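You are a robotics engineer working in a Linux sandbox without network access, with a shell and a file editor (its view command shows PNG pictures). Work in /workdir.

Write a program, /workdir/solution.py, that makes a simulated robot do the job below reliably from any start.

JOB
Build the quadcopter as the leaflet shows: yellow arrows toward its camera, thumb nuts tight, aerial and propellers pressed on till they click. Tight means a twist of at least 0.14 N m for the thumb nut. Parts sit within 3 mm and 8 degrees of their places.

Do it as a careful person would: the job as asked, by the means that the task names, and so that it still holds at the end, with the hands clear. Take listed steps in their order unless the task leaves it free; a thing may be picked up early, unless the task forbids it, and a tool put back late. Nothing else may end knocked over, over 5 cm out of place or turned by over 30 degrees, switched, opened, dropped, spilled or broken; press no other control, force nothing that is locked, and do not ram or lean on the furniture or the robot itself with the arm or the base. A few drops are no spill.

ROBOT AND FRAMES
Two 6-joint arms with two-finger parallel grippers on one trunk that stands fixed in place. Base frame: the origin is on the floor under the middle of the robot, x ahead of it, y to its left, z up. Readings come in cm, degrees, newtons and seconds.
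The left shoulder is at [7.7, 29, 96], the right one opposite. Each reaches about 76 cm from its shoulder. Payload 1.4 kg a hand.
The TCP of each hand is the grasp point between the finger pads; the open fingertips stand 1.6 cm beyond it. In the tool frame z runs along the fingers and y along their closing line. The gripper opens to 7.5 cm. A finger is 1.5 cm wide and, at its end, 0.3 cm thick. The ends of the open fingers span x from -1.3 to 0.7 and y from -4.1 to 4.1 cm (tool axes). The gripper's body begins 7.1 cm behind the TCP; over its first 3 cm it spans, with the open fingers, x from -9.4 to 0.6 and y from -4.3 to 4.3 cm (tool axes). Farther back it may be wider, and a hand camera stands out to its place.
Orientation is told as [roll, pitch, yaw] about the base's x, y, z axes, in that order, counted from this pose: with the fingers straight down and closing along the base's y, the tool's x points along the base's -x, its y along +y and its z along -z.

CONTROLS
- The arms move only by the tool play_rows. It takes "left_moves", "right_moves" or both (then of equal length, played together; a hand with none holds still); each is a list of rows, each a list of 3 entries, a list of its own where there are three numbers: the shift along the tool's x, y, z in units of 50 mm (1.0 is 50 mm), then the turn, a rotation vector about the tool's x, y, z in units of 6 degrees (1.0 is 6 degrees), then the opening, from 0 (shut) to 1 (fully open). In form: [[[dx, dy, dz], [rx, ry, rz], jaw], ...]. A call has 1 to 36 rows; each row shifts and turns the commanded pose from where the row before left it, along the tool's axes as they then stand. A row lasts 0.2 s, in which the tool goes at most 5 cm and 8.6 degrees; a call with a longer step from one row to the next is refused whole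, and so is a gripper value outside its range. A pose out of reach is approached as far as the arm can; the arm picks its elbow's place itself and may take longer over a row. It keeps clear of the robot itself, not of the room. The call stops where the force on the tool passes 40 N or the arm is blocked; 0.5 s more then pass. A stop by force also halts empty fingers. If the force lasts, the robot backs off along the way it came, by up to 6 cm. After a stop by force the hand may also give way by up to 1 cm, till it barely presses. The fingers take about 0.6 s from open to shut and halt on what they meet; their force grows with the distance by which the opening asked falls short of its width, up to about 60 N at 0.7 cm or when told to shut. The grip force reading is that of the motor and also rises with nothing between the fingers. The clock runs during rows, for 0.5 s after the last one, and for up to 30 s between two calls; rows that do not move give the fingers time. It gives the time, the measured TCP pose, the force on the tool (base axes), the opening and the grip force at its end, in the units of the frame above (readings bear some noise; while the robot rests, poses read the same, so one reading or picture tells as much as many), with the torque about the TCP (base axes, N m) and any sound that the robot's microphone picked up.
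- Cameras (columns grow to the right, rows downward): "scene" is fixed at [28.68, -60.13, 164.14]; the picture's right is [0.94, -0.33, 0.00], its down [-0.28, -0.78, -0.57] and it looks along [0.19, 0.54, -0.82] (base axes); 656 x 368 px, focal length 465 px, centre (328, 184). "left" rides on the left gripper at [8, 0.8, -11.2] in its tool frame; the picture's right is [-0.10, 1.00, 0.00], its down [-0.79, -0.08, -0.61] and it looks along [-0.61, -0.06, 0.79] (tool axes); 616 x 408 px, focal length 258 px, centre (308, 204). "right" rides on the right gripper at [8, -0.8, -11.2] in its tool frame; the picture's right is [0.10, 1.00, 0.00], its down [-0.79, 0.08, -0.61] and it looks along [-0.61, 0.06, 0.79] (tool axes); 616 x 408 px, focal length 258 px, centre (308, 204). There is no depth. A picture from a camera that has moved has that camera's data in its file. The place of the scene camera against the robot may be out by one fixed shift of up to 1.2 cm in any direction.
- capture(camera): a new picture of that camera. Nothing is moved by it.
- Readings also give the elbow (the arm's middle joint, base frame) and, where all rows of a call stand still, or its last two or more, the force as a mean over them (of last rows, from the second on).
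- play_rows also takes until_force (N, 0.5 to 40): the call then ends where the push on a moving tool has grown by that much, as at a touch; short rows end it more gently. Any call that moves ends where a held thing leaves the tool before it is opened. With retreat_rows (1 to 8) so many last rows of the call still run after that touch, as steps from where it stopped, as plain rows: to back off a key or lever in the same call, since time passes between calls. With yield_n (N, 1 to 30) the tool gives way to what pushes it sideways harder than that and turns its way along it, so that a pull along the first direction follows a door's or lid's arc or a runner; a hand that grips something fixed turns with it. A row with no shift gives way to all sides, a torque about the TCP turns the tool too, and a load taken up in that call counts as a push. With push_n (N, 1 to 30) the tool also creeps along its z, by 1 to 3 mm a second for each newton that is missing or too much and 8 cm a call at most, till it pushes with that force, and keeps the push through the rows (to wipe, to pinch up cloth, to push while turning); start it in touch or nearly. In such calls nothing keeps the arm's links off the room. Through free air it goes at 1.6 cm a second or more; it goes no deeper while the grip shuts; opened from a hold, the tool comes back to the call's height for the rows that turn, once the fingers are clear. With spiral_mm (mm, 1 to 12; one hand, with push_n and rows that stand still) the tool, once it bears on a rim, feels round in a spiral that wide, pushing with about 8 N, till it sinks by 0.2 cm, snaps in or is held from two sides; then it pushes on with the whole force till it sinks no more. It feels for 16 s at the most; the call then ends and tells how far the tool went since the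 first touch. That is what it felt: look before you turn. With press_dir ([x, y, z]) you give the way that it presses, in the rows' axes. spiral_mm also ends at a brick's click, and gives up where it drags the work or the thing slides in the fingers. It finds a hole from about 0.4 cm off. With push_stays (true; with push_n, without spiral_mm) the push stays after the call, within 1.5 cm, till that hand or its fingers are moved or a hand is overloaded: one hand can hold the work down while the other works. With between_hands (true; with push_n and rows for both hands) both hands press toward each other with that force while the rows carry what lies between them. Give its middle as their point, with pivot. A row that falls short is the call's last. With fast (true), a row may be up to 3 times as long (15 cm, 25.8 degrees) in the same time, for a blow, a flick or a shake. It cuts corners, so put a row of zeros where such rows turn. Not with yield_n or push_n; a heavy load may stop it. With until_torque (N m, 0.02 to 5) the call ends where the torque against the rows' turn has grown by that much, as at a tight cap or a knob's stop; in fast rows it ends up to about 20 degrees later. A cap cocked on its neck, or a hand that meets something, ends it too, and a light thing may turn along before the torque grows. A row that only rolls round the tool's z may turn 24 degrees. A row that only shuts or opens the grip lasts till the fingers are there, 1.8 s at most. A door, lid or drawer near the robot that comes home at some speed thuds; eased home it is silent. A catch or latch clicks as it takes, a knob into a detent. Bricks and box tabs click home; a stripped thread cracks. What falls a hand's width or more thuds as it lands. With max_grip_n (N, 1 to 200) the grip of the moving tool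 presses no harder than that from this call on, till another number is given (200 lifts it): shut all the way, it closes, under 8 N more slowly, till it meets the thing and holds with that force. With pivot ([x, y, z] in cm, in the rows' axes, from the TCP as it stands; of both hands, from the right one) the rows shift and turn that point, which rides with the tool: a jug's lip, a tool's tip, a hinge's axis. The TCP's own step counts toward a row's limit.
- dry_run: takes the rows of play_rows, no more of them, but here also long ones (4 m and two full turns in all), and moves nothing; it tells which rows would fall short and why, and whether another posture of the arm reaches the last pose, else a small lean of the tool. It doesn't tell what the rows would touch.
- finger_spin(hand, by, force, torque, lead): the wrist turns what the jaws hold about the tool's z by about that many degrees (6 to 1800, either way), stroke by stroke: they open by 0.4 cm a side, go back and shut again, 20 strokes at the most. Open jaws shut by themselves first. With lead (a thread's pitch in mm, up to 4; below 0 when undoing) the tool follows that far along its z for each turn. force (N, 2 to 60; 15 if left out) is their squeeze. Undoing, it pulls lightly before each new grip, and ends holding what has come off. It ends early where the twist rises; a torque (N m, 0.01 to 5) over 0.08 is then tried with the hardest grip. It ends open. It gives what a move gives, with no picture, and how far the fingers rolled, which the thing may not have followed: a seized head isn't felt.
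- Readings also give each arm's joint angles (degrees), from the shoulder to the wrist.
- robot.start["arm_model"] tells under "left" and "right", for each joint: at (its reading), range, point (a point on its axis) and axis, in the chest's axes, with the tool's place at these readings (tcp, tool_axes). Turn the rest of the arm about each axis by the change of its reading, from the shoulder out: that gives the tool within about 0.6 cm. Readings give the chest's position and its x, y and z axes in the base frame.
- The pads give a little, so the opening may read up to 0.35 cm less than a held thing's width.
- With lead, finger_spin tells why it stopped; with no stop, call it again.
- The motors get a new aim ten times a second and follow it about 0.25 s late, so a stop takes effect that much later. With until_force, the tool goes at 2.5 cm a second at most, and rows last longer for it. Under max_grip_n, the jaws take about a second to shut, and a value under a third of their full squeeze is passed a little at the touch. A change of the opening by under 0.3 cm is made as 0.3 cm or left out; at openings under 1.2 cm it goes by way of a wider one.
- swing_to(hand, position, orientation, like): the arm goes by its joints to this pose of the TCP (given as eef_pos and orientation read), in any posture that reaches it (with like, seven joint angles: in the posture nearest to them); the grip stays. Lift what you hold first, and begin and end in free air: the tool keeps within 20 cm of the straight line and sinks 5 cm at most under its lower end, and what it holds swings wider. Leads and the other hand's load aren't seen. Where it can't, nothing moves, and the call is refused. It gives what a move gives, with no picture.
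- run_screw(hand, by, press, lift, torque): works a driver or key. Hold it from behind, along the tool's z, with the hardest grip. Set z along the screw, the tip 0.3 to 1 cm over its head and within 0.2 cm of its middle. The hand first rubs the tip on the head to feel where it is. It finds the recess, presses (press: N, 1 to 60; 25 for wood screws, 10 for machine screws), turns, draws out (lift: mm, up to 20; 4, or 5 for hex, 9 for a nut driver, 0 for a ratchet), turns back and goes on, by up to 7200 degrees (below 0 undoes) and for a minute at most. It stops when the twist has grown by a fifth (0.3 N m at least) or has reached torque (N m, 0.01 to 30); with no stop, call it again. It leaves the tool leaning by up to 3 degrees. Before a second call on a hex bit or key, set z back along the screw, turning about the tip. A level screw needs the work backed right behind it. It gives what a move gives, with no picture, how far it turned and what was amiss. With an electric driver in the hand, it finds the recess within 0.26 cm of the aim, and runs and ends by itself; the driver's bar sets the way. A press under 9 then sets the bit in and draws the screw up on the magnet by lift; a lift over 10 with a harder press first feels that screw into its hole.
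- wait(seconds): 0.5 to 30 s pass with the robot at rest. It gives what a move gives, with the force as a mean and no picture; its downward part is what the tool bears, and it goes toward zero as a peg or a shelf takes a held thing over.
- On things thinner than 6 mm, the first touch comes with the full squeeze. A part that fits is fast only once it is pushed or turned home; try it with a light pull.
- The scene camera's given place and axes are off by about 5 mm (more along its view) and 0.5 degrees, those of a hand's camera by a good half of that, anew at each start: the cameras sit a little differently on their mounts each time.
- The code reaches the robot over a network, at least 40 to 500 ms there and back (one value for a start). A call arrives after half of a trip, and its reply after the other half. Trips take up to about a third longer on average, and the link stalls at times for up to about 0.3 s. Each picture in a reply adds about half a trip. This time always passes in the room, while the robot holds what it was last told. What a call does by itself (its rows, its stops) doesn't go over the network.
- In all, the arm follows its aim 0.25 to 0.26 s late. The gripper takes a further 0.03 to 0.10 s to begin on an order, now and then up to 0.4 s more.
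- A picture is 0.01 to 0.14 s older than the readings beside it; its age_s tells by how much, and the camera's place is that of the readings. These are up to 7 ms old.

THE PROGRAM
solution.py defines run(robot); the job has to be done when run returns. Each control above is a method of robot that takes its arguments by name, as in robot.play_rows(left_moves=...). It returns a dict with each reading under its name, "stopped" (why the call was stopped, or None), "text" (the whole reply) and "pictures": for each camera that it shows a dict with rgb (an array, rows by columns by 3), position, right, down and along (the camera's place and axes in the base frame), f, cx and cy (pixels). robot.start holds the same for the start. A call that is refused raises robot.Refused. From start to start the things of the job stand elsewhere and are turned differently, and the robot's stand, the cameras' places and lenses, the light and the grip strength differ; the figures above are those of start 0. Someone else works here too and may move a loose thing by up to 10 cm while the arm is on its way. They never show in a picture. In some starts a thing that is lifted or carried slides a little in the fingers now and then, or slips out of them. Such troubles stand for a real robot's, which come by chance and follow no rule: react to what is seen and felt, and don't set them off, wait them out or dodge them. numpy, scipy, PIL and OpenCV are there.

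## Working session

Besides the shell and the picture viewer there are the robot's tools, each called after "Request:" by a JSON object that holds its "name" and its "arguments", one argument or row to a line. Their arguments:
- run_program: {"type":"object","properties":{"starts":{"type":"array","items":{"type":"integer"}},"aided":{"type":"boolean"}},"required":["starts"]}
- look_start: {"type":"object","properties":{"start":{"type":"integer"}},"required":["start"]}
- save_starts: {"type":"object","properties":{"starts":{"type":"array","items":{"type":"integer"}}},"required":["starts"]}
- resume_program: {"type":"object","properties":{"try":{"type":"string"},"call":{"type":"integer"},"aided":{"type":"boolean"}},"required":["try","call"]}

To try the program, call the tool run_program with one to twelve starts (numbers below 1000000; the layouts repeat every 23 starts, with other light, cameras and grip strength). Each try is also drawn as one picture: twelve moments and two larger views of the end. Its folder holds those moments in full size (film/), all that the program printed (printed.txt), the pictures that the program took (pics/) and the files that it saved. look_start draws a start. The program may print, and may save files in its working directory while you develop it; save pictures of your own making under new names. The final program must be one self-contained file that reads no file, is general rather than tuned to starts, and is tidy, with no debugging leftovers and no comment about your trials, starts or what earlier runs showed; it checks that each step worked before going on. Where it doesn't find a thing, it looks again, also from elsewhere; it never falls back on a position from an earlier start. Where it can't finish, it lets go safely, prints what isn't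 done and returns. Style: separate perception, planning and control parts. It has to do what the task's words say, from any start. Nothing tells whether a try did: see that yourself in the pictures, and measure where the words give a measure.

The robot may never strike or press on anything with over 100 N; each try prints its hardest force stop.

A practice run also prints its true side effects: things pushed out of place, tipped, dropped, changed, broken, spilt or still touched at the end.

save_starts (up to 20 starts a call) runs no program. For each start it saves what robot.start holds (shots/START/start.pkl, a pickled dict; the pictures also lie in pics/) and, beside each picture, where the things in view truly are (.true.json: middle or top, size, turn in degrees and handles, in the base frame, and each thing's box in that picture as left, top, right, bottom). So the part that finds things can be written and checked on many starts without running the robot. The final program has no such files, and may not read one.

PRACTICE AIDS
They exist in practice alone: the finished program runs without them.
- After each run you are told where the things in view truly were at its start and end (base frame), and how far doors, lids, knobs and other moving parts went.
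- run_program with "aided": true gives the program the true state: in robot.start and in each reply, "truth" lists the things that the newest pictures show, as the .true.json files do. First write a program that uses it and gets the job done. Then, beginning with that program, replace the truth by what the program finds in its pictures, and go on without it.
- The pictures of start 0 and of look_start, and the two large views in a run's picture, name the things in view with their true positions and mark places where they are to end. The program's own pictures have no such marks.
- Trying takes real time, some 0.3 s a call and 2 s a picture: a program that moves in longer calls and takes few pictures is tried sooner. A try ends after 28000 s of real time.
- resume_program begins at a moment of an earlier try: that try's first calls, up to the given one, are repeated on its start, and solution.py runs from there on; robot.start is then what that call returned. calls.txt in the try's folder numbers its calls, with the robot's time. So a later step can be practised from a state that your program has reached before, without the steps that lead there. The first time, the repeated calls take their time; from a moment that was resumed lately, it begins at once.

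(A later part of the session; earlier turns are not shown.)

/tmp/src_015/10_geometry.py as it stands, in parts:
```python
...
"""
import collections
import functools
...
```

```bash
cd /workdir && cat src/70_control.py
```

```text
# ==================================================================================== control: arms

class Dropped(Exception):
    """The part that a hand held has left its fingers."""


def twist_between(a, b):
    """The shift and the rotation vector from pose a to pose b, in the base frame."""
    return np.r_[b[:3, 3] - a[:3, 3], rotvec(b[:3, :3] @ a[:3, :3].T)]


def twisted(at, twist):
    return pose(Rotation.from_rotvec(twist[3:]).as_matrix() @ at[:3, :3], at[:3, 3] + twist[:3])


class Hand:
    """One arm: its newest readings, what it was last told, and the part that it holds.

    Each joint stays behind its command by its friction, in the sense of its last turn, and by its sag.
    """
    FRICTION = rad([0.06, 0.42, 0.1, 0.1, 0.12, 0.09])

    def __init__(self, start, side):
        self.side, self.chain, self.opening, self.stance = side, Chain(start, side), FULL_OPENING, None
        self.take(start)
        self.command, self.sag = self.stance.read, np.zeros(6)
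        self.held = self.grip = self.held_width = None

    @property
    def tool(self):
        return self.stance.tool

    @property
    def part_pose(self):
        return self.tool @ self.held.pose

    def take(self, reply):
        side, fix = self.side, self.stance.fix if self.stance else np.eye(4)
        self.stance = Stance(self.chain, read_pose(reply, side), read_joints(reply, side), reply[side + "_width"], fix)
        self.twist = reply[side + "_moment"][2]
        self.readings = [reply[side + name] for name in ("_eef_pos", "_orientation", "_joint angles")]

    def hold_belief(self, spread):
        """That the held part lies flat and midway between the pads, and may have slid so far along them."""
        slid = self.held.pose @ self.grip
        mean = nudge(offset(np.eye(4), slid) * [1, 0, 1, 0, 1, 0]) @ inverse(self.grip)
        return self.held.belief((spread, 0.05, spread), (1.2, 15 * spread, 1.2), mean)

    def commands_for(self, route):
        """The poses to tell the arm so that its tool truly follows the route."""
        return self.chain.command_for(self.chain.reachable(route @ inverse(self.stance.fix)))

    def led(self, route, forces=0.0, aslant=False):
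        """The commands for a route that make up for sag and friction, and press the held part down with these forces."""
        commands = self.commands_for(route)
        joints, sense, senses = self.chain.solve(commands)[0], np.zeros(6), []
        for step in np.diff(joints, axis=0, prepend=[self.chain.solve(self.stance.read)[0]]):
            sense = np.clip(sense + step / (0.2 * self.FRICTION), -1, 1)
            senses.append(sense)
        ahead = joints + self.sag + np.array(senses) * self.FRICTION
        if self.held:
            ahead += np.reshape(forces, (-1, 1)) * self.chain.lead(joints, self.held.pose[:3, 3], aslant)
        return self._turned(commands, joints, self.chain.within_limits(ahead, rad(0.4), rad(7)))

    def _turned(self, poses, joints, other_joints):
        return self.chain.forward(other_joints)[0] @ inverse(self.chain.forward(joints)[0]) @ poses

    def strays(self):
        """Whether the tool rests farther from its command than sag and friction account for."""
        miss = offset(self.command, self.stance.read)
        return norm(miss[:3]) > 2 or norm(miss[3:]) > rad(3)

    def learn(self, before, commands):
        """Takes in how far the joints have come to rest from where a free move should have left them."""
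        expected = self.chain.solve(before)[0]
        for joints in self.chain.solve(np.array(commands))[0] - self.sag:
            expected = np.clip(expected, joints - self.FRICTION, joints + self.FRICTION)
        self.sag += 0.75 * np.clip(expected - self.chain.solve(self.stance.read)[0], -rad(1.5), rad(1.5))


class Rig:
    """Sends rows to both hands, takes pictures and keeps the readings."""
    ROWS = 36

    def __init__(self, robot):
        self.robot, self.heard = robot, ""
        self.hands = [Hand(robot.start, side) for side in SIDES]

    def hand(self, side):
        return self.hands[SIDES.index(side)]

    def other(self, hand):
        return self.hands[hand is self.hands[0]]

    def play(self, moves, free=False, **options):
        """Plays lists of (commanded pose, opening) for one hand or both; tells why it was stopped, if it was."""
        before = {hand: hand.stance.read for hand in moves}
        rows = {hand.side: self._rows(hand, steps) for hand, steps in moves.items()}
        count = max(map(len, rows.values()))
        for own in rows.values():
            own += [[[0, 0, 0], [0, 0, 0], own[-1][2]]] * (count - len(own))
        size = math.ceil(count / math.ceil(count / self.ROWS))
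        told = ""
        for first in range(0, count, size):
            reply = self.robot.play_rows(**{side + "_moves": own[first:first + size] for side, own in rows.items()}, **options)
            self._take(reply, moves)
            if reply["stopped"]:
                for hand in [] if "until_torque" in options else moves:
                    self.regain(hand)
                return reply["stopped"]
            told += reply["text"]
        for hand, steps in moves.items():
            if f"{hand.side} hand out of reach" in told:
                self.regain(hand)
            elif free and not hand.strays():
                hand.learn(before[hand], [command for command, _ in steps])
        return None

    def regain(self, hand):
        """Ends any doubt about a hand's command by sending the arm to where it is."""
        position, orientation, joints = hand.readings
        hand.command = hand.stance.read
        with contextlib.suppress(self.robot.Refused):
            self._take(self.robot.swing_to(hand=hand.side, position=position, orientation=orientation, like=joints), [hand])

    def _take(self, reply, moving):
        self.heard += str(reply.get("heard", ""))
        for hand in self.hands:
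            hand.take(reply)
            if hand in moving and reply["stopped"]:
                hand.command = hand.stance.read
        for hand in self.hands:
            if hand.held and hand.stance.width < (0.15 if "left the tool" in str(reply["stopped"]) else 0.4 * hand.held_width - 0.1):
                raise Dropped(hand)

    @staticmethod
    def _rows(hand, steps):
        rows = []
        for target, opening in steps:
            way = offset(hand.command, target)
            for command in blend(hand.command, target, max(1, math.ceil(max(norm(way[:3]) / 4.9, norm(way[3:]) / rad(8.5))))):
                step = offset(hand.command, command)
                rows.append([(step[:3] / 5).tolist(), (step[3:] / rad(6)).tolist(), float(min(opening / FULL_OPENING, 1))])
                hand.command, hand.opening = command, opening
        return rows

    def follow(self, routes):
        """Moves hands along routes through free air, each to end with its opening; tells whether all went well."""
        moves = {}
        for hand, (route, opening) in routes.items():
            hand.stance.fix = np.eye(4)
            commands = hand.commands_for(route)
            moves[hand] = [(command, hand.opening if k < 2 else opening) for k, command in enumerate([*commands, commands[-1]])]
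        if self.play(moves, free=True):
            return False
        astray = [hand for hand in moves if hand.strays()]
        for hand in astray:
            self.regain(hand)
        return not astray

    def trace(self, hand, route, opening=None, free=False, **options):
        """Leads a hand along a short route, a pose a row; given an opening, the fingers go there first."""
        first = [] if opening is None else [(hand.command, opening)]
        opening = hand.opening if opening is None else opening
        return self.play({hand: first + [(command, opening) for command in hand.led(np.array(route))]}, free, **options)

    def glide(self, hand, target, speed=0.8, free=True):
        """Moves a hand straight to a near target, by up to so many cm a row and easing out."""
        way = twist_between(hand.tool, target)
        count = math.ceil(max(norm(way[:3]), 12 * norm(way[3:])) / speed + 1.2)
        shares = 1 - (1 - np.arange(1, count + 1) / count) ** 1.6
        return self.trace(hand, [twisted(hand.tool, share * way) for share in shares], free=free)

    def settle(self, hand, target, level=0.06, height=0.12, tries=4):
        """Glides to a target till the readings put the TCP that near to it; tells whether they do."""
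        for attempt in range(tries + 1):
            miss = twist_between(hand.tool, target)
            if norm(miss[:2]) < level and abs(miss[2]) < height and norm(miss[3:]) < rad(0.6):
                return True
            if attempt == tries or self.glide(hand, target):
                return False

    def press(self, hand, poses, forces, aslant=False):
        """Takes the held part through these poses while it presses down with these forces."""
        return self.play({hand: [(command, 0) for command in hand.led(np.array(poses) @ inverse(hand.held.pose), forces, aslant)]})

    def regrip(self, hand, tools, opening):
        """Opens a hand that is at one of these poses, takes it back through them to the first, and shuts it."""
        nearest = np.argmin(angle_between(tools[:, :3, 1], hand.tool[:3, 1]))
        self.trace(hand, tools[nearest::-1], opening, free=True)
        self.shut(hand, rows=1)

    def shut(self, hand, gently=False, rows=4):
        self.play({hand: [(hand.command, 0)] * rows}, max_grip_n=20 if gently else 200)

    def open(self, hand, opening):
        self.play({hand: [(hand.command, opening)]})

    def look(self, *hands):
        stances = {hand.side: hand.stance for hand in self.hands}
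        return [View(self.robot.capture(camera=hand.side)["pictures"][hand.side], hand.side, stances) for hand in hands]
```

```bash
cd /workdir && sed -i 's/^import collections$/import collections\nimport contextlib/' src/10_geometry.py && cat src/80_job.py
```

```text
# ========================================================================= control: handling parts

class Handler:
    """Moves the hands about, looks with them, and takes parts up and puts them down."""
    HOVER = 3.0

    def __init__(self, robot):
        self.rig = Rig(robot)
        self.scene = self.planner = None

    def relief(self):
        return self.planner.fixed_relief(self.scene.loose) if self.planner else Relief([])

    def travel(self, hand, goal, opening, other_goal=None):
        """Takes a hand to a pose through free air, and the other one to its goal or out of the way; tells if it is there."""
        other = self.rig.other(hand)
        for _ in range(2):
            routes = self._routes(hand, goal, other_goal)
            if routes is None:
                return False
            moves = {hand: (routes[0], opening)} | ({other: (routes[1], FULL_OPENING)} if np.ptp(routes[1], axis=0).any() else {})
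            if self.rig.follow(moves):
                break
        return norm(hand.tool[:3, 3] - goal[:3, 3]) < 2.5

    def _routes(self, hand, goal, other_goal):
        """Routes of equal length for both hands, by way of poses at the sides if they would come too near."""
        other, relief = self.rig.other(hand), self.relief()

        def route(own, start, end):
            load = apply(own.held.pose, own.held.shape.cloud) if own.held else np.zeros((0, 3))
            return start[None] if start is end else route_between(own.chain, start, end, relief, load)

        if other_goal is None:
            roomy = arm_gaps(hand.chain, route(hand, hand.tool, goal), other.chain, other.tool[None]).min() > 3 * ARMS_APART
            other_goal = other.tool if roomy else home_pose(other.chain)
        for by_way_of in ([], [(hand.tool, aside_pose(other.chain))], [(aside_pose(hand.chain), aside_pose(other.chain))]):
            stops = [(hand.tool, other.tool), *by_way_of, (goal, other_goal)]
            legs = [staggered([hand.chain, other.chain], [route(hand, a[0], b[0]), route(other, a[1], b[1])])
                    for a, b in zip(stops, stops[1:])]
            if all(legs):
                return [np.concatenate(own) for own in zip(*legs)]
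        return None

    def go_home(self):
        left, right = self.rig.hands
        self.travel(left, home_pose(left.chain), FULL_OPENING, home_pose(right.chain))

    def look(self, *hands):
        views = self.rig.look(*hands)
        if self.scene:
            self.scene.balance(views)
        return views

    def look_from(self, stations):
        """Pictures from both hands at each of these pairs of poses."""
        views, (left, right) = [], self.rig.hands
        for left_goal, right_goal in stations:
            self.travel(left, left_goal, FULL_OPENING, right_goal)
            views += self.look(left, right)
        return views

    def survey(self, scatter):
        return self.look_from(survey_stations(self.relief(), scatter))

    def look_round(self, place, count):
        return self.look_from(round_of(self.scene.chains, place, count, self.relief()))

    def search(self, place=None):
        """Looks for missing parts: round the place where one was lost, then over the whole mat, then on the drone."""
        scene = self.scene
        if place is not None:
            place = np.r_[place[:2], MAT_TOP + 1]
            scene.search_near(self.look_round(place, 3), place)
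        if place is None or any(map(scene.missing, LOOSE_KINDS)):
            scene.search(self.survey(1))
        if any(map(scene.missing, LOOSE_KINDS)):
            scene.search_near(self.look_round(scene.built[0].middle, 4), scene.built[0].middle)

    def lose(self, part):
        self.scene.loose.remove(part)
        self.search(part.middle)

    def take(self, hand, move):
        """Grips the move's part and lifts it; tells whether the hand then holds it."""
        part, rig, scene = move.taking.part, self.rig, self.scene
        grasp = inverse(part.pose) @ move.taking.pose @ move.grip
        if not self._come_over(hand, part, grasp, move.taking.opening, move.grip):
            return False
        beside = moved(part.pose @ grasp, lead_in(part, grasp))
        rig.settle(hand, approach(beside, 1.4), 0.25 * (move.taking.opening - move.width), 0.5, 2)
        rig.glide(hand, moved(beside, 0.1 * Z), 0.5)
        rig.settle(hand, part.pose @ grasp, 0.12, 0.13, 3)
        miss = offset(hand.tool, part.pose @ grasp) * [1, 0, 1, 0, 1, 0]
        if norm(miss[:3]) < min(0.3 + 0.1 * part.failures, 0.6):
            rig.shut(hand, gently=part.kind in PROPELLERS and not move.leaving.slot)
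        if hand.opening or abs(hand.stance.width - move.width + 0.1) > 0.35:
            part.failures += 1
            self.planner.blame(part.kind, move.grip)
            rig.open(hand, move.taking.opening)
            rig.glide(hand, moved(hand.tool, self.HOVER * Z))
            if part.failures % 2:
                self.look_again(hand, part)
            else:
                self.lose(part)
            return False
        scene.loose.remove(part)
        hand.held = Body(part.shape, nudge(miss) @ inverse(move.grip), hand.side, part.kind)
        hand.grip, hand.held_width = move.grip, hand.stance.width
        scene.carried.append(hand.held)
        rig.glide(hand, moved(hand.tool, self.HOVER * Z), 1.2)
        self.check_hold(hand)
        return True

    def _come_over(self, hand, part, grasp, opening, grip):
        """Brings the open hand over a part; tells whether its camera finds the part as it was planned for."""
        expected, scene = part.pose, self.scene
        if not self.travel(hand, approach(part.pose @ grasp, self.HOVER), opening):
            part.failures += 1
            return False
        first = self.look(hand)
        score = scene.refit(part, first, 0.35)
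        if score < scene.DOUBTFUL:
            self.planner.blame(part.kind, grip)
            self.lose(part)
            return False
        if not part.kind.alike(part.pose, expected, 0.7, 8):
            part.failures += 1
            return False
        self.rig.glide(hand, approach(part.pose @ grasp, 1.6))
        second = self.look(hand)
        scene.best_fit(part, [part.pose], first + second, (0.15, 0.15, 0.1), (3, 3, 6 / part.shape.radius))
        if agreement(part, second, scene.bodies) < score / 2:
            self.rig.glide(hand, moved(hand.tool, self.HOVER * Z))
            self.look_again(hand, part)
            return False
        return True

    def look_again(self, hand, part):
        """Fits a lying part anew with the camera of the hand that is over it, and searches if that doesn't show it."""
        if self.scene.refit(part, self.look(hand), 0.4) < self.scene.DOUBTFUL:
            self.lose(part)

    def check_hold(self, hand):
        """Measures with the hand's own camera how its part lies in the fingers."""
        views, scene = self.look(hand), self.scene
        Fit(views, scene.bodies, Unknowns({hand.held: hand.hold_belief(0.2)}, [], [])).run(10, 6, 3)
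        if agreement(hand.held, views, scene.bodies) < scene.CONVINCING and scene.find_in_hand(hand.held, views):
            hand.grip = inverse(hand.held.pose)

    def adapted(self, hand, leaving, grip):
        """The way of leaving the held part that was planned for this grip, or another one if it has slid far."""
        slide = offset(np.eye(4), hand.held.pose @ grip)
        if norm(slide[:3]) < 0.35 and norm(slide[3:]) < rad(7):
            return leaving
        return self.planner.adapted(hand.chain, hand.held, hand.held_width, leaving)

    def release(self, hand):
        """Forgets the hold on a part; returns the part as it was last held."""
        part = Body(hand.held.shape, hand.part_pose, kind=hand.held.kind)
        self.scene.carried.remove(hand.held)
        hand.held = None
        return part

    def let_go(self, hand, play):
        """Opens the fingers and lifts the hand off the part, which it returns."""
        part = self.release(hand)
        self.rig.trace(hand, [hand.tool])
        self.rig.open(hand, hand.held_width + 0.1 + 2 * play)
        self.rig.glide(hand, moved(hand.tool, self.HOVER * Z))
        return part

    def put_down(self, hand, leaving):
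        """Puts the held part down at a spot, if the hand gets there."""
        grip = inverse(hand.held.pose)
        if not self.travel(hand, moved(leaving.pose @ grip, self.HOVER * Z), 0):
            return
        self.check_hold(hand)
        planned, leaving = leaving, self.adapted(hand, leaving, grip) or leaving
        tool = leaving.pose @ inverse(hand.held.pose)
        if leaving is not planned and not self.travel(hand, moved(tool, self.HOVER * Z), 0):
            return
        self.rig.glide(hand, moved(tool, 0.5 * Z))
        self.rig.settle(hand, moved(tool, 0.05 * Z), 0.25, 0.12, 2)
        part = self.let_go(hand, Grips.PLAY)
        part.pose = leaving.rest
        self.scene.loose.append(part)
        self.look_again(hand, part)

    def set_aside(self, hand):
        """Puts the held part on the mat: at a free spot, or else straight down where the hand is."""
        for _ in range(3):
            leaving = hand.held and self.planner.any_spot(hand.chain, hand.held.kind, inverse(hand.held.pose), hand.held_width, hand.part_pose)
            if leaving:
                self.put_down(hand, leaving)
        if hand.held:
            height = max(apply(hand.part_pose, hand.held.shape.corners)[:, 2].min() - MAT_TOP, 0.5)
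            self.rig.trace(hand, moved(hand.tool, -np.arange(0, height, 0.4)[:, None] * Z), until_force=10)
            self.search(self.let_go(hand, Grips.PLAY).middle)


# =========================================================================== control: fitting parts

class Fitter(Handler):
    """Puts held parts into their slots, and makes them fast."""
    # The twists at which the last strokes on a nut end: three that feel its seat, and two that draw it up.
    NUT_TWISTS = (0.15, 0.15, 0.15, 0.25, 0.3)

    def fit(self, hand, leaving, grip):
        """Fits the held part in its slot, where it was to be left with this grip; tells whether that went at the first go."""
        slot, tries = leaving.slot, 0
        for margin in (3, 6, 9, 6):
            leaving, grip = self.adapted(hand, leaving, grip), inverse(hand.held.pose)
            if not (leaving and leaving.slot) or tries == 2:
                break
            seat = Seat(slot, inverse(slot.goal) @ leaving.pose)
            if not self.bring(hand, seat, margin) or self.adapted(hand, leaving, grip) is not leaving:
                continue
            tries += 1
            if self.engage(hand, seat) and self.lower(hand, seat) and (not slot.kind.push or self.click_home(hand, seat)):
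                self.leave(hand, seat)
                return tries == 1
            self.rig.trace(hand, [hand.tool])
            self.rig.glide(hand, seat.raised(slot.entry + 1.5) @ inverse(hand.held.pose), free=False)
        return False

    def watched(self, hand, tools, opening, point, margin):
        """Takes a hand to the first of these poses, and the other one to where its camera looks on."""
        other = self.rig.other(hand)
        watch = watch_pose(other.chain, other.tool, point, hand.chain, tools, hand.stance.width, self.relief(), self.scene.built, margin)
        return self.travel(hand, tools[0], opening, watch)

    def align(self, hand, seat, spread):
        """Measures with both cameras how the held part lies in the hand and stands to the part that is to bear it."""
        views, scene, host = self.look(*self.rig.hands), self.scene, seat.slot.host.part
        hosts = {} if host.kind is BASE else {host: host.belief(0.03, 0.5)}
        score = scene.measure({hand.held: hand.hold_belief(spread)} | hosts, views, round(3 + 30 * spread), 5, 3)[0]
        if score < scene.CONVINCING and scene.find_in_hand(hand.held, views):
            hand.grip = inverse(hand.held.pose)
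            score = scene.measure({hand.held: hand.hold_belief(spread)} | hosts, views, 5, 3)[0]
        return score > scene.FAINT

    def bring(self, hand, seat, margin):
        """Takes the held part to just over its slot; tells whether both cameras then show it there."""
        entry = seat.slot.entry
        tools = moved(seat.pose @ inverse(hand.held.pose), np.array([entry + 2.2, 0, entry + 5])[:, None] * Z)
        if not self.watched(hand, tools, 0, apply(seat.pose, entry * Z), margin):
            return False
        self.rig.glide(hand, moved(tools[1], (entry + 1.2) * Z))
        return self.align(hand, seat, 0.25)

    def engage(self, hand, seat):
        """Sets the held part on its post or into its socket; tells whether it has gone in."""
        rig, entry = self.rig, seat.slot.entry
        for attempt in range(3):
            rig.glide(hand, seat.raised(entry + 0.4) @ inverse(hand.held.pose))
            self.align(hand, seat, 0.1)
            if hand.chain.room(seat.raised(np.array([0, entry])) @ inverse(hand.held.pose)).min() < 0:
                return False
            for aside in [0] + [0.15 * np.exp(1j * (attempt + 2.1 * k)) for k in range(3 * bool(attempt))]:
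                mouth = moved(seat.raised(entry), [aside.real, aside.imag, 0])
                rig.settle(hand, moved(mouth, 0.25 * Z) @ inverse(hand.held.pose), 0.07, 0.15, 2)
                rig.press(hand, moved(mouth, np.array([0.1, 0, 0, 0, 0])[:, None] * Z), [0, 0, 1, 2, 3])
                if self.screw_on(hand, seat) if seat.slot.kind is NUT else seat.height_of(hand.part_pose) < entry - min(0.35, entry / 3):
                    return True
                rig.press(hand, moved(mouth, np.array([0, 0.2, 0.3])[:, None] * Z), 0)
        return False

    def holds_fast(self, hand):
        """Whether the held part stays where it is under a light pull."""
        before = hand.part_pose
        self.rig.press(hand, moved(before, np.array([0, 0.4, 0.8, 1.2, 1.2])[:, None] * Z), 0)
        fast = hand.part_pose[2, 3] - before[2, 3] < 0.7
        self.rig.press(hand, [before] * 2, 0)
        return fast

    def screw_on(self, hand, seat):
        """Gives the held nut its first turn on the post; tells whether the thread has taken it."""
        at = seat.raised(seat.height_of(hand.part_pose))
        self.rig.press(hand, at @ turn(Z, -rad([5, 10, 15, 20, 20, 20])), [3, 3, 3, 3, 1, 0])
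        return self.holds_fast(hand)

    def lower(self, hand, seat):
        """Slides the held part down to its seat or catch, and wriggles it where it hangs; tells whether it has come there."""
        if seat.slot.kind is NUT:
            return True
        for force in (2, 3, 4, 5):
            height = seat.height_of(hand.part_pose)
            heights = np.r_[np.arange(height, 0.8, -0.5), np.arange(min(height, 0.8), 0, -0.25), 0, 0]
            self.rig.press(hand, seat.raised(heights), np.r_[np.full(len(heights) - 1, force - 2), force])
            self.align(hand, seat, 0.15)
            height = seat.height_of(hand.part_pose)
            if norm((hand.part_pose - seat.pose)[:2, 3]) > 0.5:
                return False
            if height < (0.38 if seat.slot.kind.push else 0.2):
                return True
            phases = np.linspace(0, 4 * np.pi, 21)
            wriggle = turn(Z, rad(5) * np.sin(phases / 2)) @ turn(X, rad(2) * np.sin(phases)) @ turn(Y, rad(2) * np.sin(1.5 * phases))
            self.rig.press(hand, seat.raised(height) @ wriggle, np.minimum(np.arange(len(phases)) - 2, force))
        return False

    def click_home(self, hand, seat):
        """Presses the held part on, harder each time, till it clicks; tells whether it has, or at least holds a pull."""
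        slot, at = seat.slot, seat.raised(seat.height_of(hand.part_pose))
        for force in slot.kind.push * np.array([1, 1.2, 1.4, 1.6]):
            self.rig.heard = ""
            self.rig.press(hand, [at] * 12, force * np.array([0.3, 0.55, 0.75, 0.9, 1, 1, 1, 0.75, 0.5, 0.25, 0, 0]), slot.kind in PROPELLERS)
            slot.fast = "snap" in self.rig.heard or "click" in self.rig.heard
            if slot.fast:
                return True
        return self.holds_fast(hand)

    def leave(self, hand, seat):
        """Lets the part go. Unless it is fast, it counts as fitted only if the cameras then show it in its place."""
        slot, scene = seat.slot, self.scene
        slot.part = part = self.let_go(hand, Grips.LEAST_PLAY)
        scene.built.append(part)
        if slot.fast:
            part.pose = seat.pose
            return
        views = self.look(*self.rig.hands)
        if scene.measure({part: part.belief(0.2, 3)}, views, 10, 5, 3)[0] < scene.CONVINCING:
            scene.best_fit(part, [part.pose, *seat.raised(np.linspace(0, slot.entry, 6))], views, 0.2, 4)
        self.confirm([slot], views)

    def confirm(self, slots, views):
        """Takes the parts of these slots for loose ones again if the views don't show them in their places."""
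        for slot in slots:
            part = slot.part
            shown = agreement(part, views, self.scene.bodies) > self.scene.FAINT
            if not (shown and slot.holds(part.pose)):
                slot.part = None
                self.scene.built.remove(part)
                self.scene.loose.append(part)
                if not shown:
                    self.lose(part)

    def tighten(self, slot):
        """Turns a nut down its post; it is fast once it resists the twist and the cameras show it on its seat."""
        nut, seat = slot.part, Seat(slot, np.eye(4))
        side, tools = self.planner.stroke(nut, seat.pose)
        hand, opening = self.rig.hand(side), 2 * nut.shape.high[0] + 2 * Grips.LEAST_PLAY
        over = moved(tools[-1], (slot.entry + 1.6) * Z)
        slot.tightenings += 1
        if not self.watched(hand, np.concatenate([[moved(over, Z)], tools[::2]]), opening, nut.middle, 4):
            return
        self.rig.glide(hand, over)
        self.scene.measure({nut: nut.belief((0.02, 0.02, 0.15), 0.5)}, self.look(*self.rig.hands), 6, 3)
        resists = self.turn_down(hand, tools, opening, nut, max(seat.height_of(nut.pose), 0))
        self.rig.trace(hand, [hand.tool], opening)
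        self.rig.glide(hand, moved(hand.tool, self.HOVER * Z))
        views = self.look(*self.rig.hands)
        self.scene.measure({nut: nut.belief((0.05, 0.05, 0.2), 1)}, views, 8, 4, 3)
        slot.fast = resists and seat.height_of(nut.pose) < 0.25
        if not slot.fast:
            self.confirm([slot], views)

    def turn_down(self, hand, tools, opening, nut, height):
        """Turns a nut that stands so high over its seat stroke by stroke; tells whether it has come to resist the twist."""
        rig, advance = self.rig, THREAD_PITCH * (len(tools) - 1) * STROKE_STEP / (2 * np.pi)
        rig.settle(hand, moved(tools[-1], (height + 1.2) * Z), 0.12, 0.3, 2)
        rig.settle(hand, moved(tools[-1], height * Z), 0.15, 0.2, 3)
        firm = 0
        for _ in range(math.ceil((height + 0.2) / advance) + len(self.NUT_TWISTS)):
            rig.regrip(hand, moved(tools, height * Z), opening)
            if abs(hand.stance.width - 2 * nut.shape.high[0] + 0.15) > 0.3:
                break
            stopped = rig.trace(hand, moved(tools[1:], height * Z), until_torque=self.NUT_TWISTS[firm])
            if stopped and "torque" not in stopped:
                break
            firm = firm + 1 if stopped or hand.twist > 0.17 or firm > 2 else 0
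            if firm == len(self.NUT_TWISTS):
                return True
            nut.pose, height = moved(nut.pose, -min(advance, height) * Z), max(height - advance, 0)
        return False


# ================================================================================= control: the job

class Builder(Fitter):
    """Goes through the leaflet step by step, and looks each step over before the next."""
    MOST_ROUNDS, MOST_DEAD_ENDS, MOST_TIGHTENINGS = 110, 5, 4

    def __init__(self, robot):
        super().__init__(robot)
        self.steps, self.checked, self.dead_ends = [], 0, 0

    def begin(self):
        """Surveys the table; tells whether the base plate is found."""
        for scatter in (0, 1, 1):
            self.scene = Scene(self.survey(scatter), {hand.side: hand.chain for hand in self.rig.hands})
            if self.scene.built:
                self.planner, self.steps = Planner(self.scene), leaflet_steps(self.scene.built[0])
                if any(map(self.scene.missing, LOOSE_KINDS)):
                    self.search()
                return True
        return False

    def build(self):
        """Works till all steps are checked or nothing more can be done, and ends with the hands empty and clear."""
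        for _ in range(self.MOST_ROUNDS):
            if self.checked == len(self.steps) or self.dead_ends == self.MOST_DEAD_ENDS:
                break
            self.guarded(self.advance)
        self.guarded(self.empty_hands)
        self.go_home()

    def guarded(self, action):
        """Runs an action, and looks for the part if one slips out of the fingers on the way."""
        try:
            action()
        except Dropped as dropped:
            hand = dropped.args[0]
            self.planner.blame(hand.held.kind, hand.grip)
            place = self.let_go(hand, Grips.PLAY).middle
            self.search(place)
            self.doubt(place)

    def doubt(self, place):
        """Has the last finished step looked over again if something has gone amiss near the drone while no nut holds it."""
        if norm((place - self.scene.built[0].middle)[:2]) < 16 and not any(slot.fast for step in self.steps for slot in step):
            self.checked = min(self.checked, max(sum(all(slot.done for slot in step) for step in self.steps) - 1, 0))

    def empty_hands(self):
        for hand in self.rig.hands:
            if hand.held:
                self.set_aside(hand)

    def advance(self):
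        """Does the next thing that the first unchecked step needs."""
        step = self.steps[self.checked]
        self.empty_hands()
        self.adopt(step)
        slack = [slot for slot in step if slot.kind is NUT and slot.part and not slot.fast and slot.tightenings < self.MOST_TIGHTENINGS]
        if slack:
            self.tighten(slack[0])
        elif all(slot.part for slot in step):
            self.checked += self.inspect(step)
        elif move := self.planner.next_move(self.open_steps()):
            self.carry_out(move)
        else:
            self.dead_ends += 1
            self.search()

    def open_steps(self):
        return [slots for slots in ([slot for slot in step if not slot.part] for step in self.steps) if slots]

    def adopt(self, step):
        """Counts those parts as fitted that were taken for loose ones, but sit in their slots."""
        for slot, part in itertools.product(step, list(self.scene.loose)):
            if not slot.part and part.kind is slot.kind and (slot.fast or not slot.kind.push) and slot.holds(part.pose):
                slot.part = part
                self.scene.loose.remove(part)
                self.scene.built.append(part)

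    def inspect(self, step):
        """Looks from all round at the parts of a step that aren't fast; tells whether they sit in their slots."""
        slots = [slot for slot in step if not slot.fast]
        if slots:
            views = self.look_round(np.mean([slot.part.middle for slot in slots], 0), 2)
            self.scene.measure({slot.part: slot.part.belief(0.1, 2) for slot in slots}, views, 8, 4, 3)
            self.confirm(slots, views)
        return all(slot.part for slot in step)

    def carry_out(self, move):
        hand, slot = self.rig.hand(move.side), move.leaving.slot
        if not self.take(hand, move):
            return
        if not slot:
            self.put_down(hand, self.adapted(hand, move.leaving, move.grip) or move.leaving)
            return
        slot.tried.append(move.leaving.pose @ move.grip)
        if not (self.fit(hand, move.leaving, move.grip) and slot.part):
            self.doubt(slot.goal[:3, 3])

    def undone(self):
        return [slot.name + (" isn't known to be fast" if slot.part else " isn't fitted") for step in self.steps for slot in step if not slot.done]


def run(robot):
    builder = Builder(robot)
    if builder.begin():
        builder.build()
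        print("Not done: " + "; ".join(builder.undone()) + "." if builder.undone() else "The quadcopter is built.")
    else:
        print("Not done: the base plate wasn't found, so nothing was built.")
```

```bash
cd /workdir && cat src/55_scene.py dev/mock.py /tmp/m2.py dev/x_all.py dev/trace.py
```

```text
class Scene:
    """What the pictures have shown: the mat and its holders, the drone so far, and the loose and carried parts."""
    FAINT, DOUBTFUL, CONVINCING = 0.06, 0.09, 0.22

    def __init__(self, views, chains):
        self.chains = list(chains.values())
        calibrate_on_features(views, chains)
        self.mat, self.holders, self.built, self.loose, self.carried = find_mat(views), [], [], [], []
        self.bare = grid(np.arange(-16, 17.0), np.arange(-41, 42.0), [0]).reshape(-1, 3)
        self.mat_colours = {}
        self.balance(views)
        Fit(views, self.bodies, Unknowns({self.mat: self.mat.belief(1.5, 2)}, [], [])).run(30, 24, 14, 8)
        self.calibrate(views, 8, 4)
        self.holders = [Body(shape, self.mat.pose @ at) for shape, at in HOLDERS]
        evidence = self.evidence(views)
        self.built = find(BASE, 1, evidence, views, self.bodies, lifts=[0])
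        evidence.explain(*self.built)
        self.find_missing(evidence, views)
        self.calibrate(views, 4, 3)
        for base in self.built:
            base.pose = shift(*base.pose[:3, 3]) @ turn(Z, heading(base.pose[:3, 0]))

    @property
    def bodies(self):
        return [self.mat, *self.holders, *self.built, *self.loose, *self.carried]

    def missing(self, kind):
        return kind.count - sum(body.kind is kind for body in self.bodies)

    def balance(self, views):
        """Sets the white balance of views; one that shows too little of the mat gets that of its camera's last."""
        for view in views:
            if take_mat_colour(view, apply(self.mat.pose, self.bare)):
                self.mat_colours[view.side] = view.mat_colour
            view.mat_colour = self.mat_colours.get(view.side, view.mat_colour)

    def calibrate(self, views, *reaches):
        """Fits the arms' calibration and all bodies at once, with the mat level at its height."""
        level = shift(*self.mat.pose[:2, 3], MAT_TOP) @ turn(Z, heading(self.mat.pose[:3, 0]))
        beliefs = {body: body.belief(0.5, 10) for body in self.bodies}
        beliefs[self.mat] = level, np.diag(np.array([3, 3, 0.005, 1e-4, 1e-4, 0.1]) ** -2)
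        Fit(views, self.bodies, Unknowns(beliefs, [view.stance for view in views], self.chains)).run(*reaches)

    def evidence(self, views):
        """What the views show on and round the mat, besides the bodies that are known."""
        corners = apply(self.mat.pose, self.mat.shape.corners)
        evidence = Evidence(views, (*corners.min(0)[:2] - [4, 8], MAT_TOP - 0.2), (*corners.max(0)[:2] + 8, MAT_TOP + 4.6))
        evidence.explain(*self.bodies[1:])
        return evidence

    def find_missing(self, evidence, views, *ways_of_lying):
        """Adds the missing parts that the views show: first those that stand out, then fainter ones."""
        for evidence.least in (0.2, 0.1):
            for kind in filter(self.missing, LOOSE_KINDS):
                for part in find(kind, self.missing(kind), evidence, views, self.bodies, *ways_of_lying):
                    self.loose.append(part)
                    evidence.explain(part)

    def review(self, views):
        """Fits the loose parts that these views show well, and forgets those that they don't bear out."""
        for part in list(self.loose):
            best = views_of(part, views, self.bodies, 4, 1 / 60)
            if len(best) > 1 and self.refit(part, best, 0.3) < self.DOUBTFUL:
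                self.loose.remove(part)

    def search(self, views):
        """Looks for the missing parts as they may lie on and round the mat."""
        self.review(views)
        self.find_missing(self.evidence(views), views)

    def search_near(self, views, place):
        """Looks for the missing parts round a place, where they may also lie aslant or on the drone."""
        self.review(views)
        top = max(apply(body.pose, body.shape.high)[2] for body in self.built) if norm(place - self.built[0].middle) < 25 else MAT_TOP + 1.6
        evidence = Evidence(views, (*place[:2] - 18, MAT_TOP - 0.2), (*place[:2] + 18, top + 4))
        evidence.explain(*self.bodies[1:])
        tilts = [np.eye(4), *(turn(axis, rad(22)) for axis in (X, -X, Y, -Y))]
        self.find_missing(evidence, views, np.arange(-0.5, min(top - MAT_TOP, 7.2), 0.45), tilts)

    def best_fit(self, part, poses, views, shift_spread, turn_spread):
        """Fits a part from each of these poses and keeps the fit that agrees best; tells how well that is."""
        fits = []
        for part.pose in poses:
            Fit(views, self.bodies, Unknowns({part: part.belief(shift_spread, turn_spread)}, [], [])).run(round(4 + 25 * np.max(shift_spread)), 7, 4)
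            fits.append((agreement(part, views, self.bodies), part.pose))
        score, part.pose = max(fits, key=lambda fit: fit[0])
        return score

    def refit(self, part, views, spread):
        """Fits a lying part that is about so far from where it is believed to be; tells how well it agrees."""
        before, spreads = part.pose, ((spread, spread, 0.1), (3, 3, 40 * spread / part.shape.radius))
        score = self.best_fit(part, [before, *part.kind.rolled(before) * (part.kind in PROPELLERS)], views, *spreads)
        if score < self.CONVINCING:
            around = [moved(before, 1.5 * spread * np.array([a, b, 0])) for a, b in CORNERS]
            score = self.best_fit(part, [part.pose, *around, *part.kind.rolled(part.pose)], views, *spreads)
        return score

    def measure(self, beliefs, views, *reaches):
        """Fits parts together with the stances of the arms, by the drone as it stands; tells how well each agrees."""
        stances = [stance for view in views for stance in view.stances.values()]
        Fit(views, self.bodies, Unknowns(beliefs, stances, []), self.built).run(*reaches)
        return [agreement(part, views, self.bodies) for part in beliefs]

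    def find_in_hand(self, part, views):
        """Tries whether a carried part has slid or swung far between the pads; tells if the views clearly show that."""
        before, to_beat, pads = part.pose, max(agreement(part, views, self.bodies), 0.12) + 0.07, np.array([0, 0, 0.9])
        slides = [shift(x, 0, z) for x, z in ((0, 0), (0.6, 0), (-0.6, 0), (0, 0.6))]
        swings = turn(Y, rad([10, -10, 20, -20, 35, -35, 55, -55, 80, -80]), pads)
        spins = [] if part.kind.is_round else turn(part.pose[:3, 2], rad([12, -12, 30, -30]), pads)
        if self.best_fit(part, np.array([*slides, *swings, *spins]) @ before, views, (0.3, 0.06, 0.3), (3, 8, 3)) < to_beat:
            part.pose = before
        return part.pose is not before
# a kinematic stand-in: the survey is replayed from the log, later pictures are blank
exec(open('/workdir/dev/env.py').read());exec(open('/workdir/dev/data.py').read())
for f in ('rec','keys','trace'): exec(open(f'/workdir/dev/{f}.py').read())
class Mock:
    class Refused(Exception): pass
    def __init__(s,n):
        s.start=pickle.load(open(f'/workdir/shots/{n}/start.pkl','rb'));s.ch={k:Chain(s.start,k) for k in SIDES}
        s.T={k:read_pose(s.start,k) for k in SIDES};s.w={k:7.5 for k in SIDES};s.clock=0;s.grip=1;s.n=0;s.worst=[]
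    def play_rows(s,**kw):
        d={'stopped':None,'text':'','heard':'snap'};s.n=s.n+1 if 'until_torque' in kw else s.n if s.n<19 else 0
        for k in SIDES:
            rows=kw.get(k+'_moves',[])
            for r in rows:
                assert norm(r[0])<=1.0001 and norm(r[1])*6<=8.6 and 0<=r[2]<=1,r
                s.T[k]=s.T[k]@nudge(np.r_[np.array(r[0])*5,np.array(r[1])*rad(6)]);s.w[k]=r[2]*7.5 if r[2] else s.grip
                room=s.ch[k].room(s.T[k])
                if room<-0.5: s.worst.append((k,round(s.clock),round(float(room),1)))
            n=len(rows) if rows else locals().get('n',0)
            j=np.degrees(s.ch[k].joints_for(s.T[k]))
            d.update({k+'_eef_pos':s.T[k][:3,3].tolist(),k+'_orientation':Rotation.from_matrix(s.T[k][:3,:3]@FINGERS_DOWN).as_euler('xyz',degrees=True).tolist(),
                k+'_joint angles':np.insert(j,2,0).tolist(),k+'_width':s.w[k],k+'_ft_force':[0,0,0],k+'_moment':[0,0,0.3*(s.n>16)],k+'_gripper_force':0})
        s.clock+=0.2*n+0.7;d['clock']=s.clock;return d
    def capture(s,camera):
        s.clock+=.25;p=dict(s.start['pictures'][camera]);p['rgb']=np.full_like(p['rgb'],150);return {'pictures':{camera:p}}
def mocked(n):
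    m=Mock(n);b=_B[0]=Builder(Recorder(m));ch,V,sc=load_scene(n);sc.carried=[];sc.mat_colours={}
    for h in b.rig.hands: h.chain.calibration=ch[h.side].calibration;h.stance.refresh()
    sc.chains=[h.chain for h in b.rig.hands]
    sc.built[0].pose=shift(*sc.built[0].pose[:3,3])@turn(Z,heading(sc.built[0].pose[:3,0]))
    b.scene=sc;b.planner=Planner(sc);b.steps=leaflet_steps(sc.built[0])
    return m,b
agreement=lambda *a:0.5
_take=Handler.take
def _mock_take(s,h,mv):
    s.rig.robot._r.grip=mv.width-.1;return _take(s,h,mv)
Builder.take=_mock_take
def _holds(s,at):
    if s.part: s.part.pose=s.goal
    return s.part is not None
Slot.holds=_holds
Hand.learn=lambda *a:None
Hand.FRICTION=Hand.FRICTION*1e-3
# runs the built solution.py against the replayed survey + kinematic mock, as a smoke test
import sys,pickle,glob,os
os.environ['OPENBLAS_NUM_THREADS']='1'
os.chdir('/tmp');exec(open('/workdir/solution.py').read());exec(open('/workdir/dev/data.py').read())
src=open('/workdir/dev/mock.py').read();exec(src[src.index('class Mock'):src.index('def mocked')])
n=int(sys.argv[1]);m=Mock(n)
def _begin(b):
    ch,V,sc=load_scene(n)
    for h in b.rig.hands: h.chain.calibration=ch[h.side].calibration;h.stance.refresh()
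    sc.chains=[h.chain for h in b.rig.hands];sc.built[0].pose=shift(*sc.built[0].pose[:3,3])@turn(Z,heading(sc.built[0].pose[:3,0]))
    b.scene=sc;b.planner=Planner(sc);b.steps=leaflet_steps(sc.built[0]);sc.carried=[];sc.mat_colours={};b.go_home();return True
Builder.begin=_begin
exec(src[src.index('agreement=lambda'):])
run(m);print('\n'.join(l for l in LOG if len(sys.argv)>2 or 'MOVE' in l or 'Trace' in l or 'False' in l));print(m.clock,m.worst)
def run(robot):
    traced(robot, whole)


# ---- development only
import time as _time, re, types
np.set_printoptions(linewidth=200, suppress=True, precision=2)
_B = [None]
def _t(): return "%6.1f #%d" % (getattr(_B[0].rig, "reply", {}).get("clock", 0), len(_B[0].rig.robot.log) - 1)
def _f(T): return '(%.1f,%.1f,%.1f) L%.0f b%.0f' % (*T[:3, 3], np.degrees(np.arctan2(-T[2, 0], -T[2, 2])), np.degrees(heading(np.cross(T[:3, 1], Z))))
def _e(a, b): return np.array2string(twist_between(a, b) * [10, 10, 10, 57.3, 57.3, 57.3], precision=1)
LOG = []
def say(*a): LOG.append(re.sub(r'(?<=\S) +', ' ', _t() + ' ' + ' '.join(map(str, a))))
def _wrap(cls, name, after=None, before=None):
    inner = getattr(cls, name)
    def call(self, *a, **k):
        state = before(self, *a, **k) if before else None
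        r = inner(self, *a, **k)
        if after: after(self, r, state, *a, **k)
        return r
    setattr(cls, name, call)
_wrap(Handler, "take", lambda s, r, st, h, m: say("  taken", r, "w %.2f/%.2f" % (h.stance.width, m.width), _e(inverse(m.grip), h.held.pose) if h.held else ""),
      lambda s, h, m: say("MOVE", m.taking.part.kind.name, m.side, _f(m.taking.pose @ m.grip), "->", _f(m.leaving.pose @ m.grip), m.leaving.slot.name if m.leaving.slot else "spot", "cost %.1f" % m.cost))
_wrap(Rig, "press", lambda s, r, st, h, P, f, *a, **k: say("      press", len(P), "%.0f" % np.max(f), "part", _e(P[-1], h.part_pose), "F", h.force, (r or "")[:60]))
_wrap(Scene, "refit", lambda s, r, st, p, v, sp: (sp != 0.3 or r < 0.25) and say("    refit", p.kind.name, "%.2f" % r, _e(st, p.pose)), lambda s, p, v, sp: p.pose)
_wrap(Scene, "find_in_hand", lambda s, r, st, p, v: r and say("  IN HAND", _e(st, p.pose), "%.2f" % agreement(p, v, s.bodies)), lambda s, p, v: p.pose)
_wrap(Scene, "measure", lambda s, r, st, b, v, *re: say("    measure", np.array(r), *[_e(a, p.pose) for a, p in zip(st, b)], "fix", *[_e(np.eye(4), x.stance.fix) for x in v[:2]]), lambda s, b, v, *re: [p.pose for p in b])
_wrap(Rig, "glide", lambda s, r, st, h, t, *a, **k: say("      glide", st, "miss", _e(t, h.tool), "F", h.force, (r or "")[:60]), lambda s, h, t, *a, **k: _e(h.tool, t))
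def _told(s, reply, moving):
    s.reply = reply
    for l in reply["text"].splitlines():
        if l.split(":")[0].replace("left", "").replace("right", "").strip() not in ("clock", "_eef_pos", "_orientation", "_ft_force", "_moment", "_width", "_gripper_force", "_joint angles", "_elbow", "_mean force", "chest position", "chest axes", "joints allow a turn about the tool's z of", "truth") and "stops so far" not in l: say("  !!", l[:200])
_wrap(Rig, "_take", None, _told)
_wrap(Handler, "travel", lambda s, r, st, h, g, *a: say("    travel" if r else "  !! travel", h.side, r, _e(g, h.tool), "other", _f(s.rig.other(h).tool)) if s.scene else None)
_wrap(Handler, "adapted", lambda s, r, st, h, l, g: r is not l and say("  ADAPTED", _e(inverse(g), h.held.pose), r and (r.slot.name if r.slot else "spot"), r and _f(r.pose @ inverse(h.held.pose))))
_wrap(Handler, "set_aside", None, lambda s, h: say("  SET ASIDE"))
_wrap(Handler, "lose", None, lambda s, p: say("  LOST", p.kind.name, p.middle))
_wrap(Fitter, "engage", lambda s, r, st, h, l: say("  engaged", r))
_wrap(Fitter, "holds_fast", lambda s, r, st, h: say("  fast", r))
_wrap(Fitter, "lower", lambda s, r, st, h, l: say("  lowered", r, _e(l.pose, h.part_pose)))
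_NUT = [None]
def _stroked(s, r, st, h, route, *a, **k):
    if "until_torque" in k: say("     stroke %.2f w %.2f z %.2f" % (h.twist, h.stance.width, _NUT[0].pose[2, 3]), st, _e(route[-1], h.tool), (r or "")[:20])
_wrap(Rig, "trace", _stroked, lambda s, h, route, *a, **k: "start %.2f" % h.twist)
_wrap(Hand, "take", lambda s, r, st, reply: setattr(s, "force", np.array(reply[s.side + "_ft_force"])))
_wrap(Fitter, "turn_down", None, lambda s, h, t, o, n, z: (_NUT.__setitem__(0, n), say("  TURN", h.side, len(t), _f(t[0]), _f(t[-1]), "height %.2f" % z)))
_wrap(Fitter, "tighten", lambda s, r, st, slot: say("TIGHT", slot.name, slot.fast, _e(slot.goal, slot.part.pose) if slot.part else ""))
_wrap(Fitter, "confirm", lambda s, r, st, slots, v: [say("  IN PLACE" if x.part else "NOT IN PLACE", x.name, _e(x.goal, p.pose), "%.2f" % a) for x, (p, a) in zip(slots, st)], lambda s, slots, v: [(x.part, agreement(x.part, v, s.scene.bodies)) for x in slots])
_wrap(Builder, "inspect", lambda s, r, st, step: say("INSPECTED", s.checked, r))
_wrap(Builder, "adopt", lambda s, r, st, step: [say("ADOPTED", x.name) for x, p in zip(step, st) if x.part is not p], lambda s, step: [x.part for x in step])
_wrap(Rig, "regain", None, lambda s, h: say("  !! REGAIN", h.side, _e(h.command, h.stance.read)))
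_wrap(Handler, "search", None, lambda s, *a: say("  SEARCH", *a))
_wrap(Planner, "next_move", lambda s, r, st, steps: r is None and say("NO MOVE"))
_wrap(Fitter, "leave", lambda s, r, st, h, l: l.slot.part and say("FITTED", l.slot.name, l.slot.fast))
_loose = lambda s, *a: list(s.loose)
def _searched(s, r, st, v, *a): say("  SEARCHED", *a, "gone", [p.kind.name for p in st if p not in s.loose], "found", [(p.kind.name, p.middle, round(p.pose[2, 2], 2), round(agreement(p, views_of(p, v, s.bodies, 6), s.bodies), 2)) for p in s.loose if p not in st], "missing", [(k.name, s.missing(k)) for k in LOOSE_KINDS if s.missing(k)])
_wrap(Scene, "search", _searched, _loose); _wrap(Scene, "search_near", _searched, _loose)
def truth(b, name):
    out = []
    for n, kw, d in b.rig.robot.log[-3:]:
        out += [t for t in d.get("truth", []) if name in t["name"] and t["centre"][2] > 78.5 and t not in out]
    return out
def start_number(robot):
    key = np.r_[robot.start["left_eef_pos"], robot.start["right_eef_pos"], robot.start["pictures"]["scene"]["position"]]
    return int(np.argmin(norm(np.array(START_KEYS) - key, axis=1)))
def traced(robot, body):
    robot = robot if isinstance(robot, Recorder) else Recorder(robot)
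    b = _B[0] = Builder(robot)
    try:
        body(b)
    except Exception:
        LOG.append(traceback.format_exc()); print(LOG[-1][-200:])
    finally:
        robot.dump(); pickle.dump(POINTS, open("points.pkl", "wb")); pickle.dump(SNAPS, open("snaps.pkl", "wb")); open("trace.txt", "w").write("\n".join(LOG) + "\n")
SNAPS = {}
_SHAPES = {id(k.shape): k.name for k in LOOSE_KINDS + [BASE]} | {id(MAT_SHAPE): "mat"} | {id(s): k for k, (s, _) in enumerate(HOLDERS)}
def _mark(s, r, st, *hands):
    for k, v in enumerate(r): v.call = len(s.robot.log) - len(r) + k
_wrap(Rig, "look", _mark)
def _snap(s, r, st, *a):
    for v in s.views:
        if hasattr(v, "call"):
            SNAPS[v.call] = dict(side=v.side, mat=v.mat_colour, stances={k: (x.tool, x.lens, x.width) for k, x in v.stances.items()}, free=[s.bodies.index(b) for b in s.unknowns.beliefs if b in s.bodies],
                                 bodies=[(_SHAPES[id(b.shape)], b.pose, b.carrier) for b in s.bodies])
_wrap(Fit, "run", _snap)
POINTS = {}
def checkpoint(b):
    sc, log = b.scene, b.rig.robot.log
    pack = lambda B: [(x.kind.name, x.pose, x.carrier) for x in B]
    POINTS[len(log) - 1] = dict(start=log[0][2], reply={k: v for k, v in b.rig.reply.items() if k != "pictures"}, mat=sc.mat.pose, holders=[x.pose for x in sc.holders],
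        built=pack(sc.built), loose=pack(sc.loose), carried=pack(sc.carried), colours=sc.mat_colours,
        hands=[(h.chain.calibration.copy(), h.command, h.sag.copy(), h.opening, h.stance.fix, h.grip) for h in b.rig.hands],
        held=[h.held_width for h in b.rig.hands], fast=[(s.fast, s.tightenings) for step in b.steps for s in step], checked=b.checked,
        slots=[sc.built.index(s.part) if s.part else None for step in b.steps for s in step])
def restore(b, P):
    kinds = {k.name: k for k in LOOSE_KINDS + [BASE]}
    unpack = lambda B: [Body(kinds[n].shape, p, c, kinds[n]) for n, p, c in B]
    sc = b.scene = Scene.__new__(Scene)
    sc.mat, sc.holders = Body(MAT_SHAPE, P["mat"]), [Body(s, p) for (s, _), p in zip(HOLDERS, P["holders"])]
    sc.built, sc.loose, sc.carried, sc.mat_colours = unpack(P["built"]), unpack(P["loose"]), unpack(P["carried"]), P["colours"]
    sc.bare, sc.chains = grid(np.arange(-16, 17.0), np.arange(-41, 42.0), [0]).reshape(-1, 3), [h.chain for h in b.rig.hands]
    b.rig.reply = P["reply"]
    for h, v in zip(b.rig.hands, P["hands"]):
        h.chain.calibration, h.command, h.sag, h.opening, h.stance.fix, h.grip = v
        h.take(P["reply"]); h.held = next((x for x in sc.carried if x.carrier == h.side), None)
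    b.planner, b.steps = Planner(sc), leaflet_steps(sc.built[0])
    for s, k in zip([s for step in b.steps for s in step], P["slots"]): s.part = None if k is None else sc.built[k]
    for s, k in zip([s for step in b.steps for s in step], P.get("fast", [])): s.fast, s.tightenings = k
    for h, w in zip(b.rig.hands, P.get("held", [])): h.held_width = w
    b.checked = P.get("checked", sum(all(s.part for s in step) for step in b.steps))
def resumed(robot, body):
    import base64
    P = pickle.loads(base64.b64decode(POINT))
    robot = Recorder(robot); robot.start = P["start"]; robot.log[0] = ("start", {}, P["start"])
    traced(robot, lambda b: (restore(b, P), body(b)))
class _Late(Exception): pass
LIMIT = [4200]
def _late(s, *a, **k):
    if getattr(s, "reply", {}).get("clock", 0) > LIMIT[0]: raise _Late()
_wrap(Rig, "play", None, _late)
_wrap(Builder, "guarded", lambda s, r, st, a: checkpoint(s))
def whole(b):
    if b.steps or b.begin():
        say("BEGUN", [(k.name, b.scene.missing(k)) for k in LOOSE_KINDS if b.scene.missing(k)]); checkpoint(b)
        b.build()
    say("END", b.undone()); print("undone:", b.undone())
```

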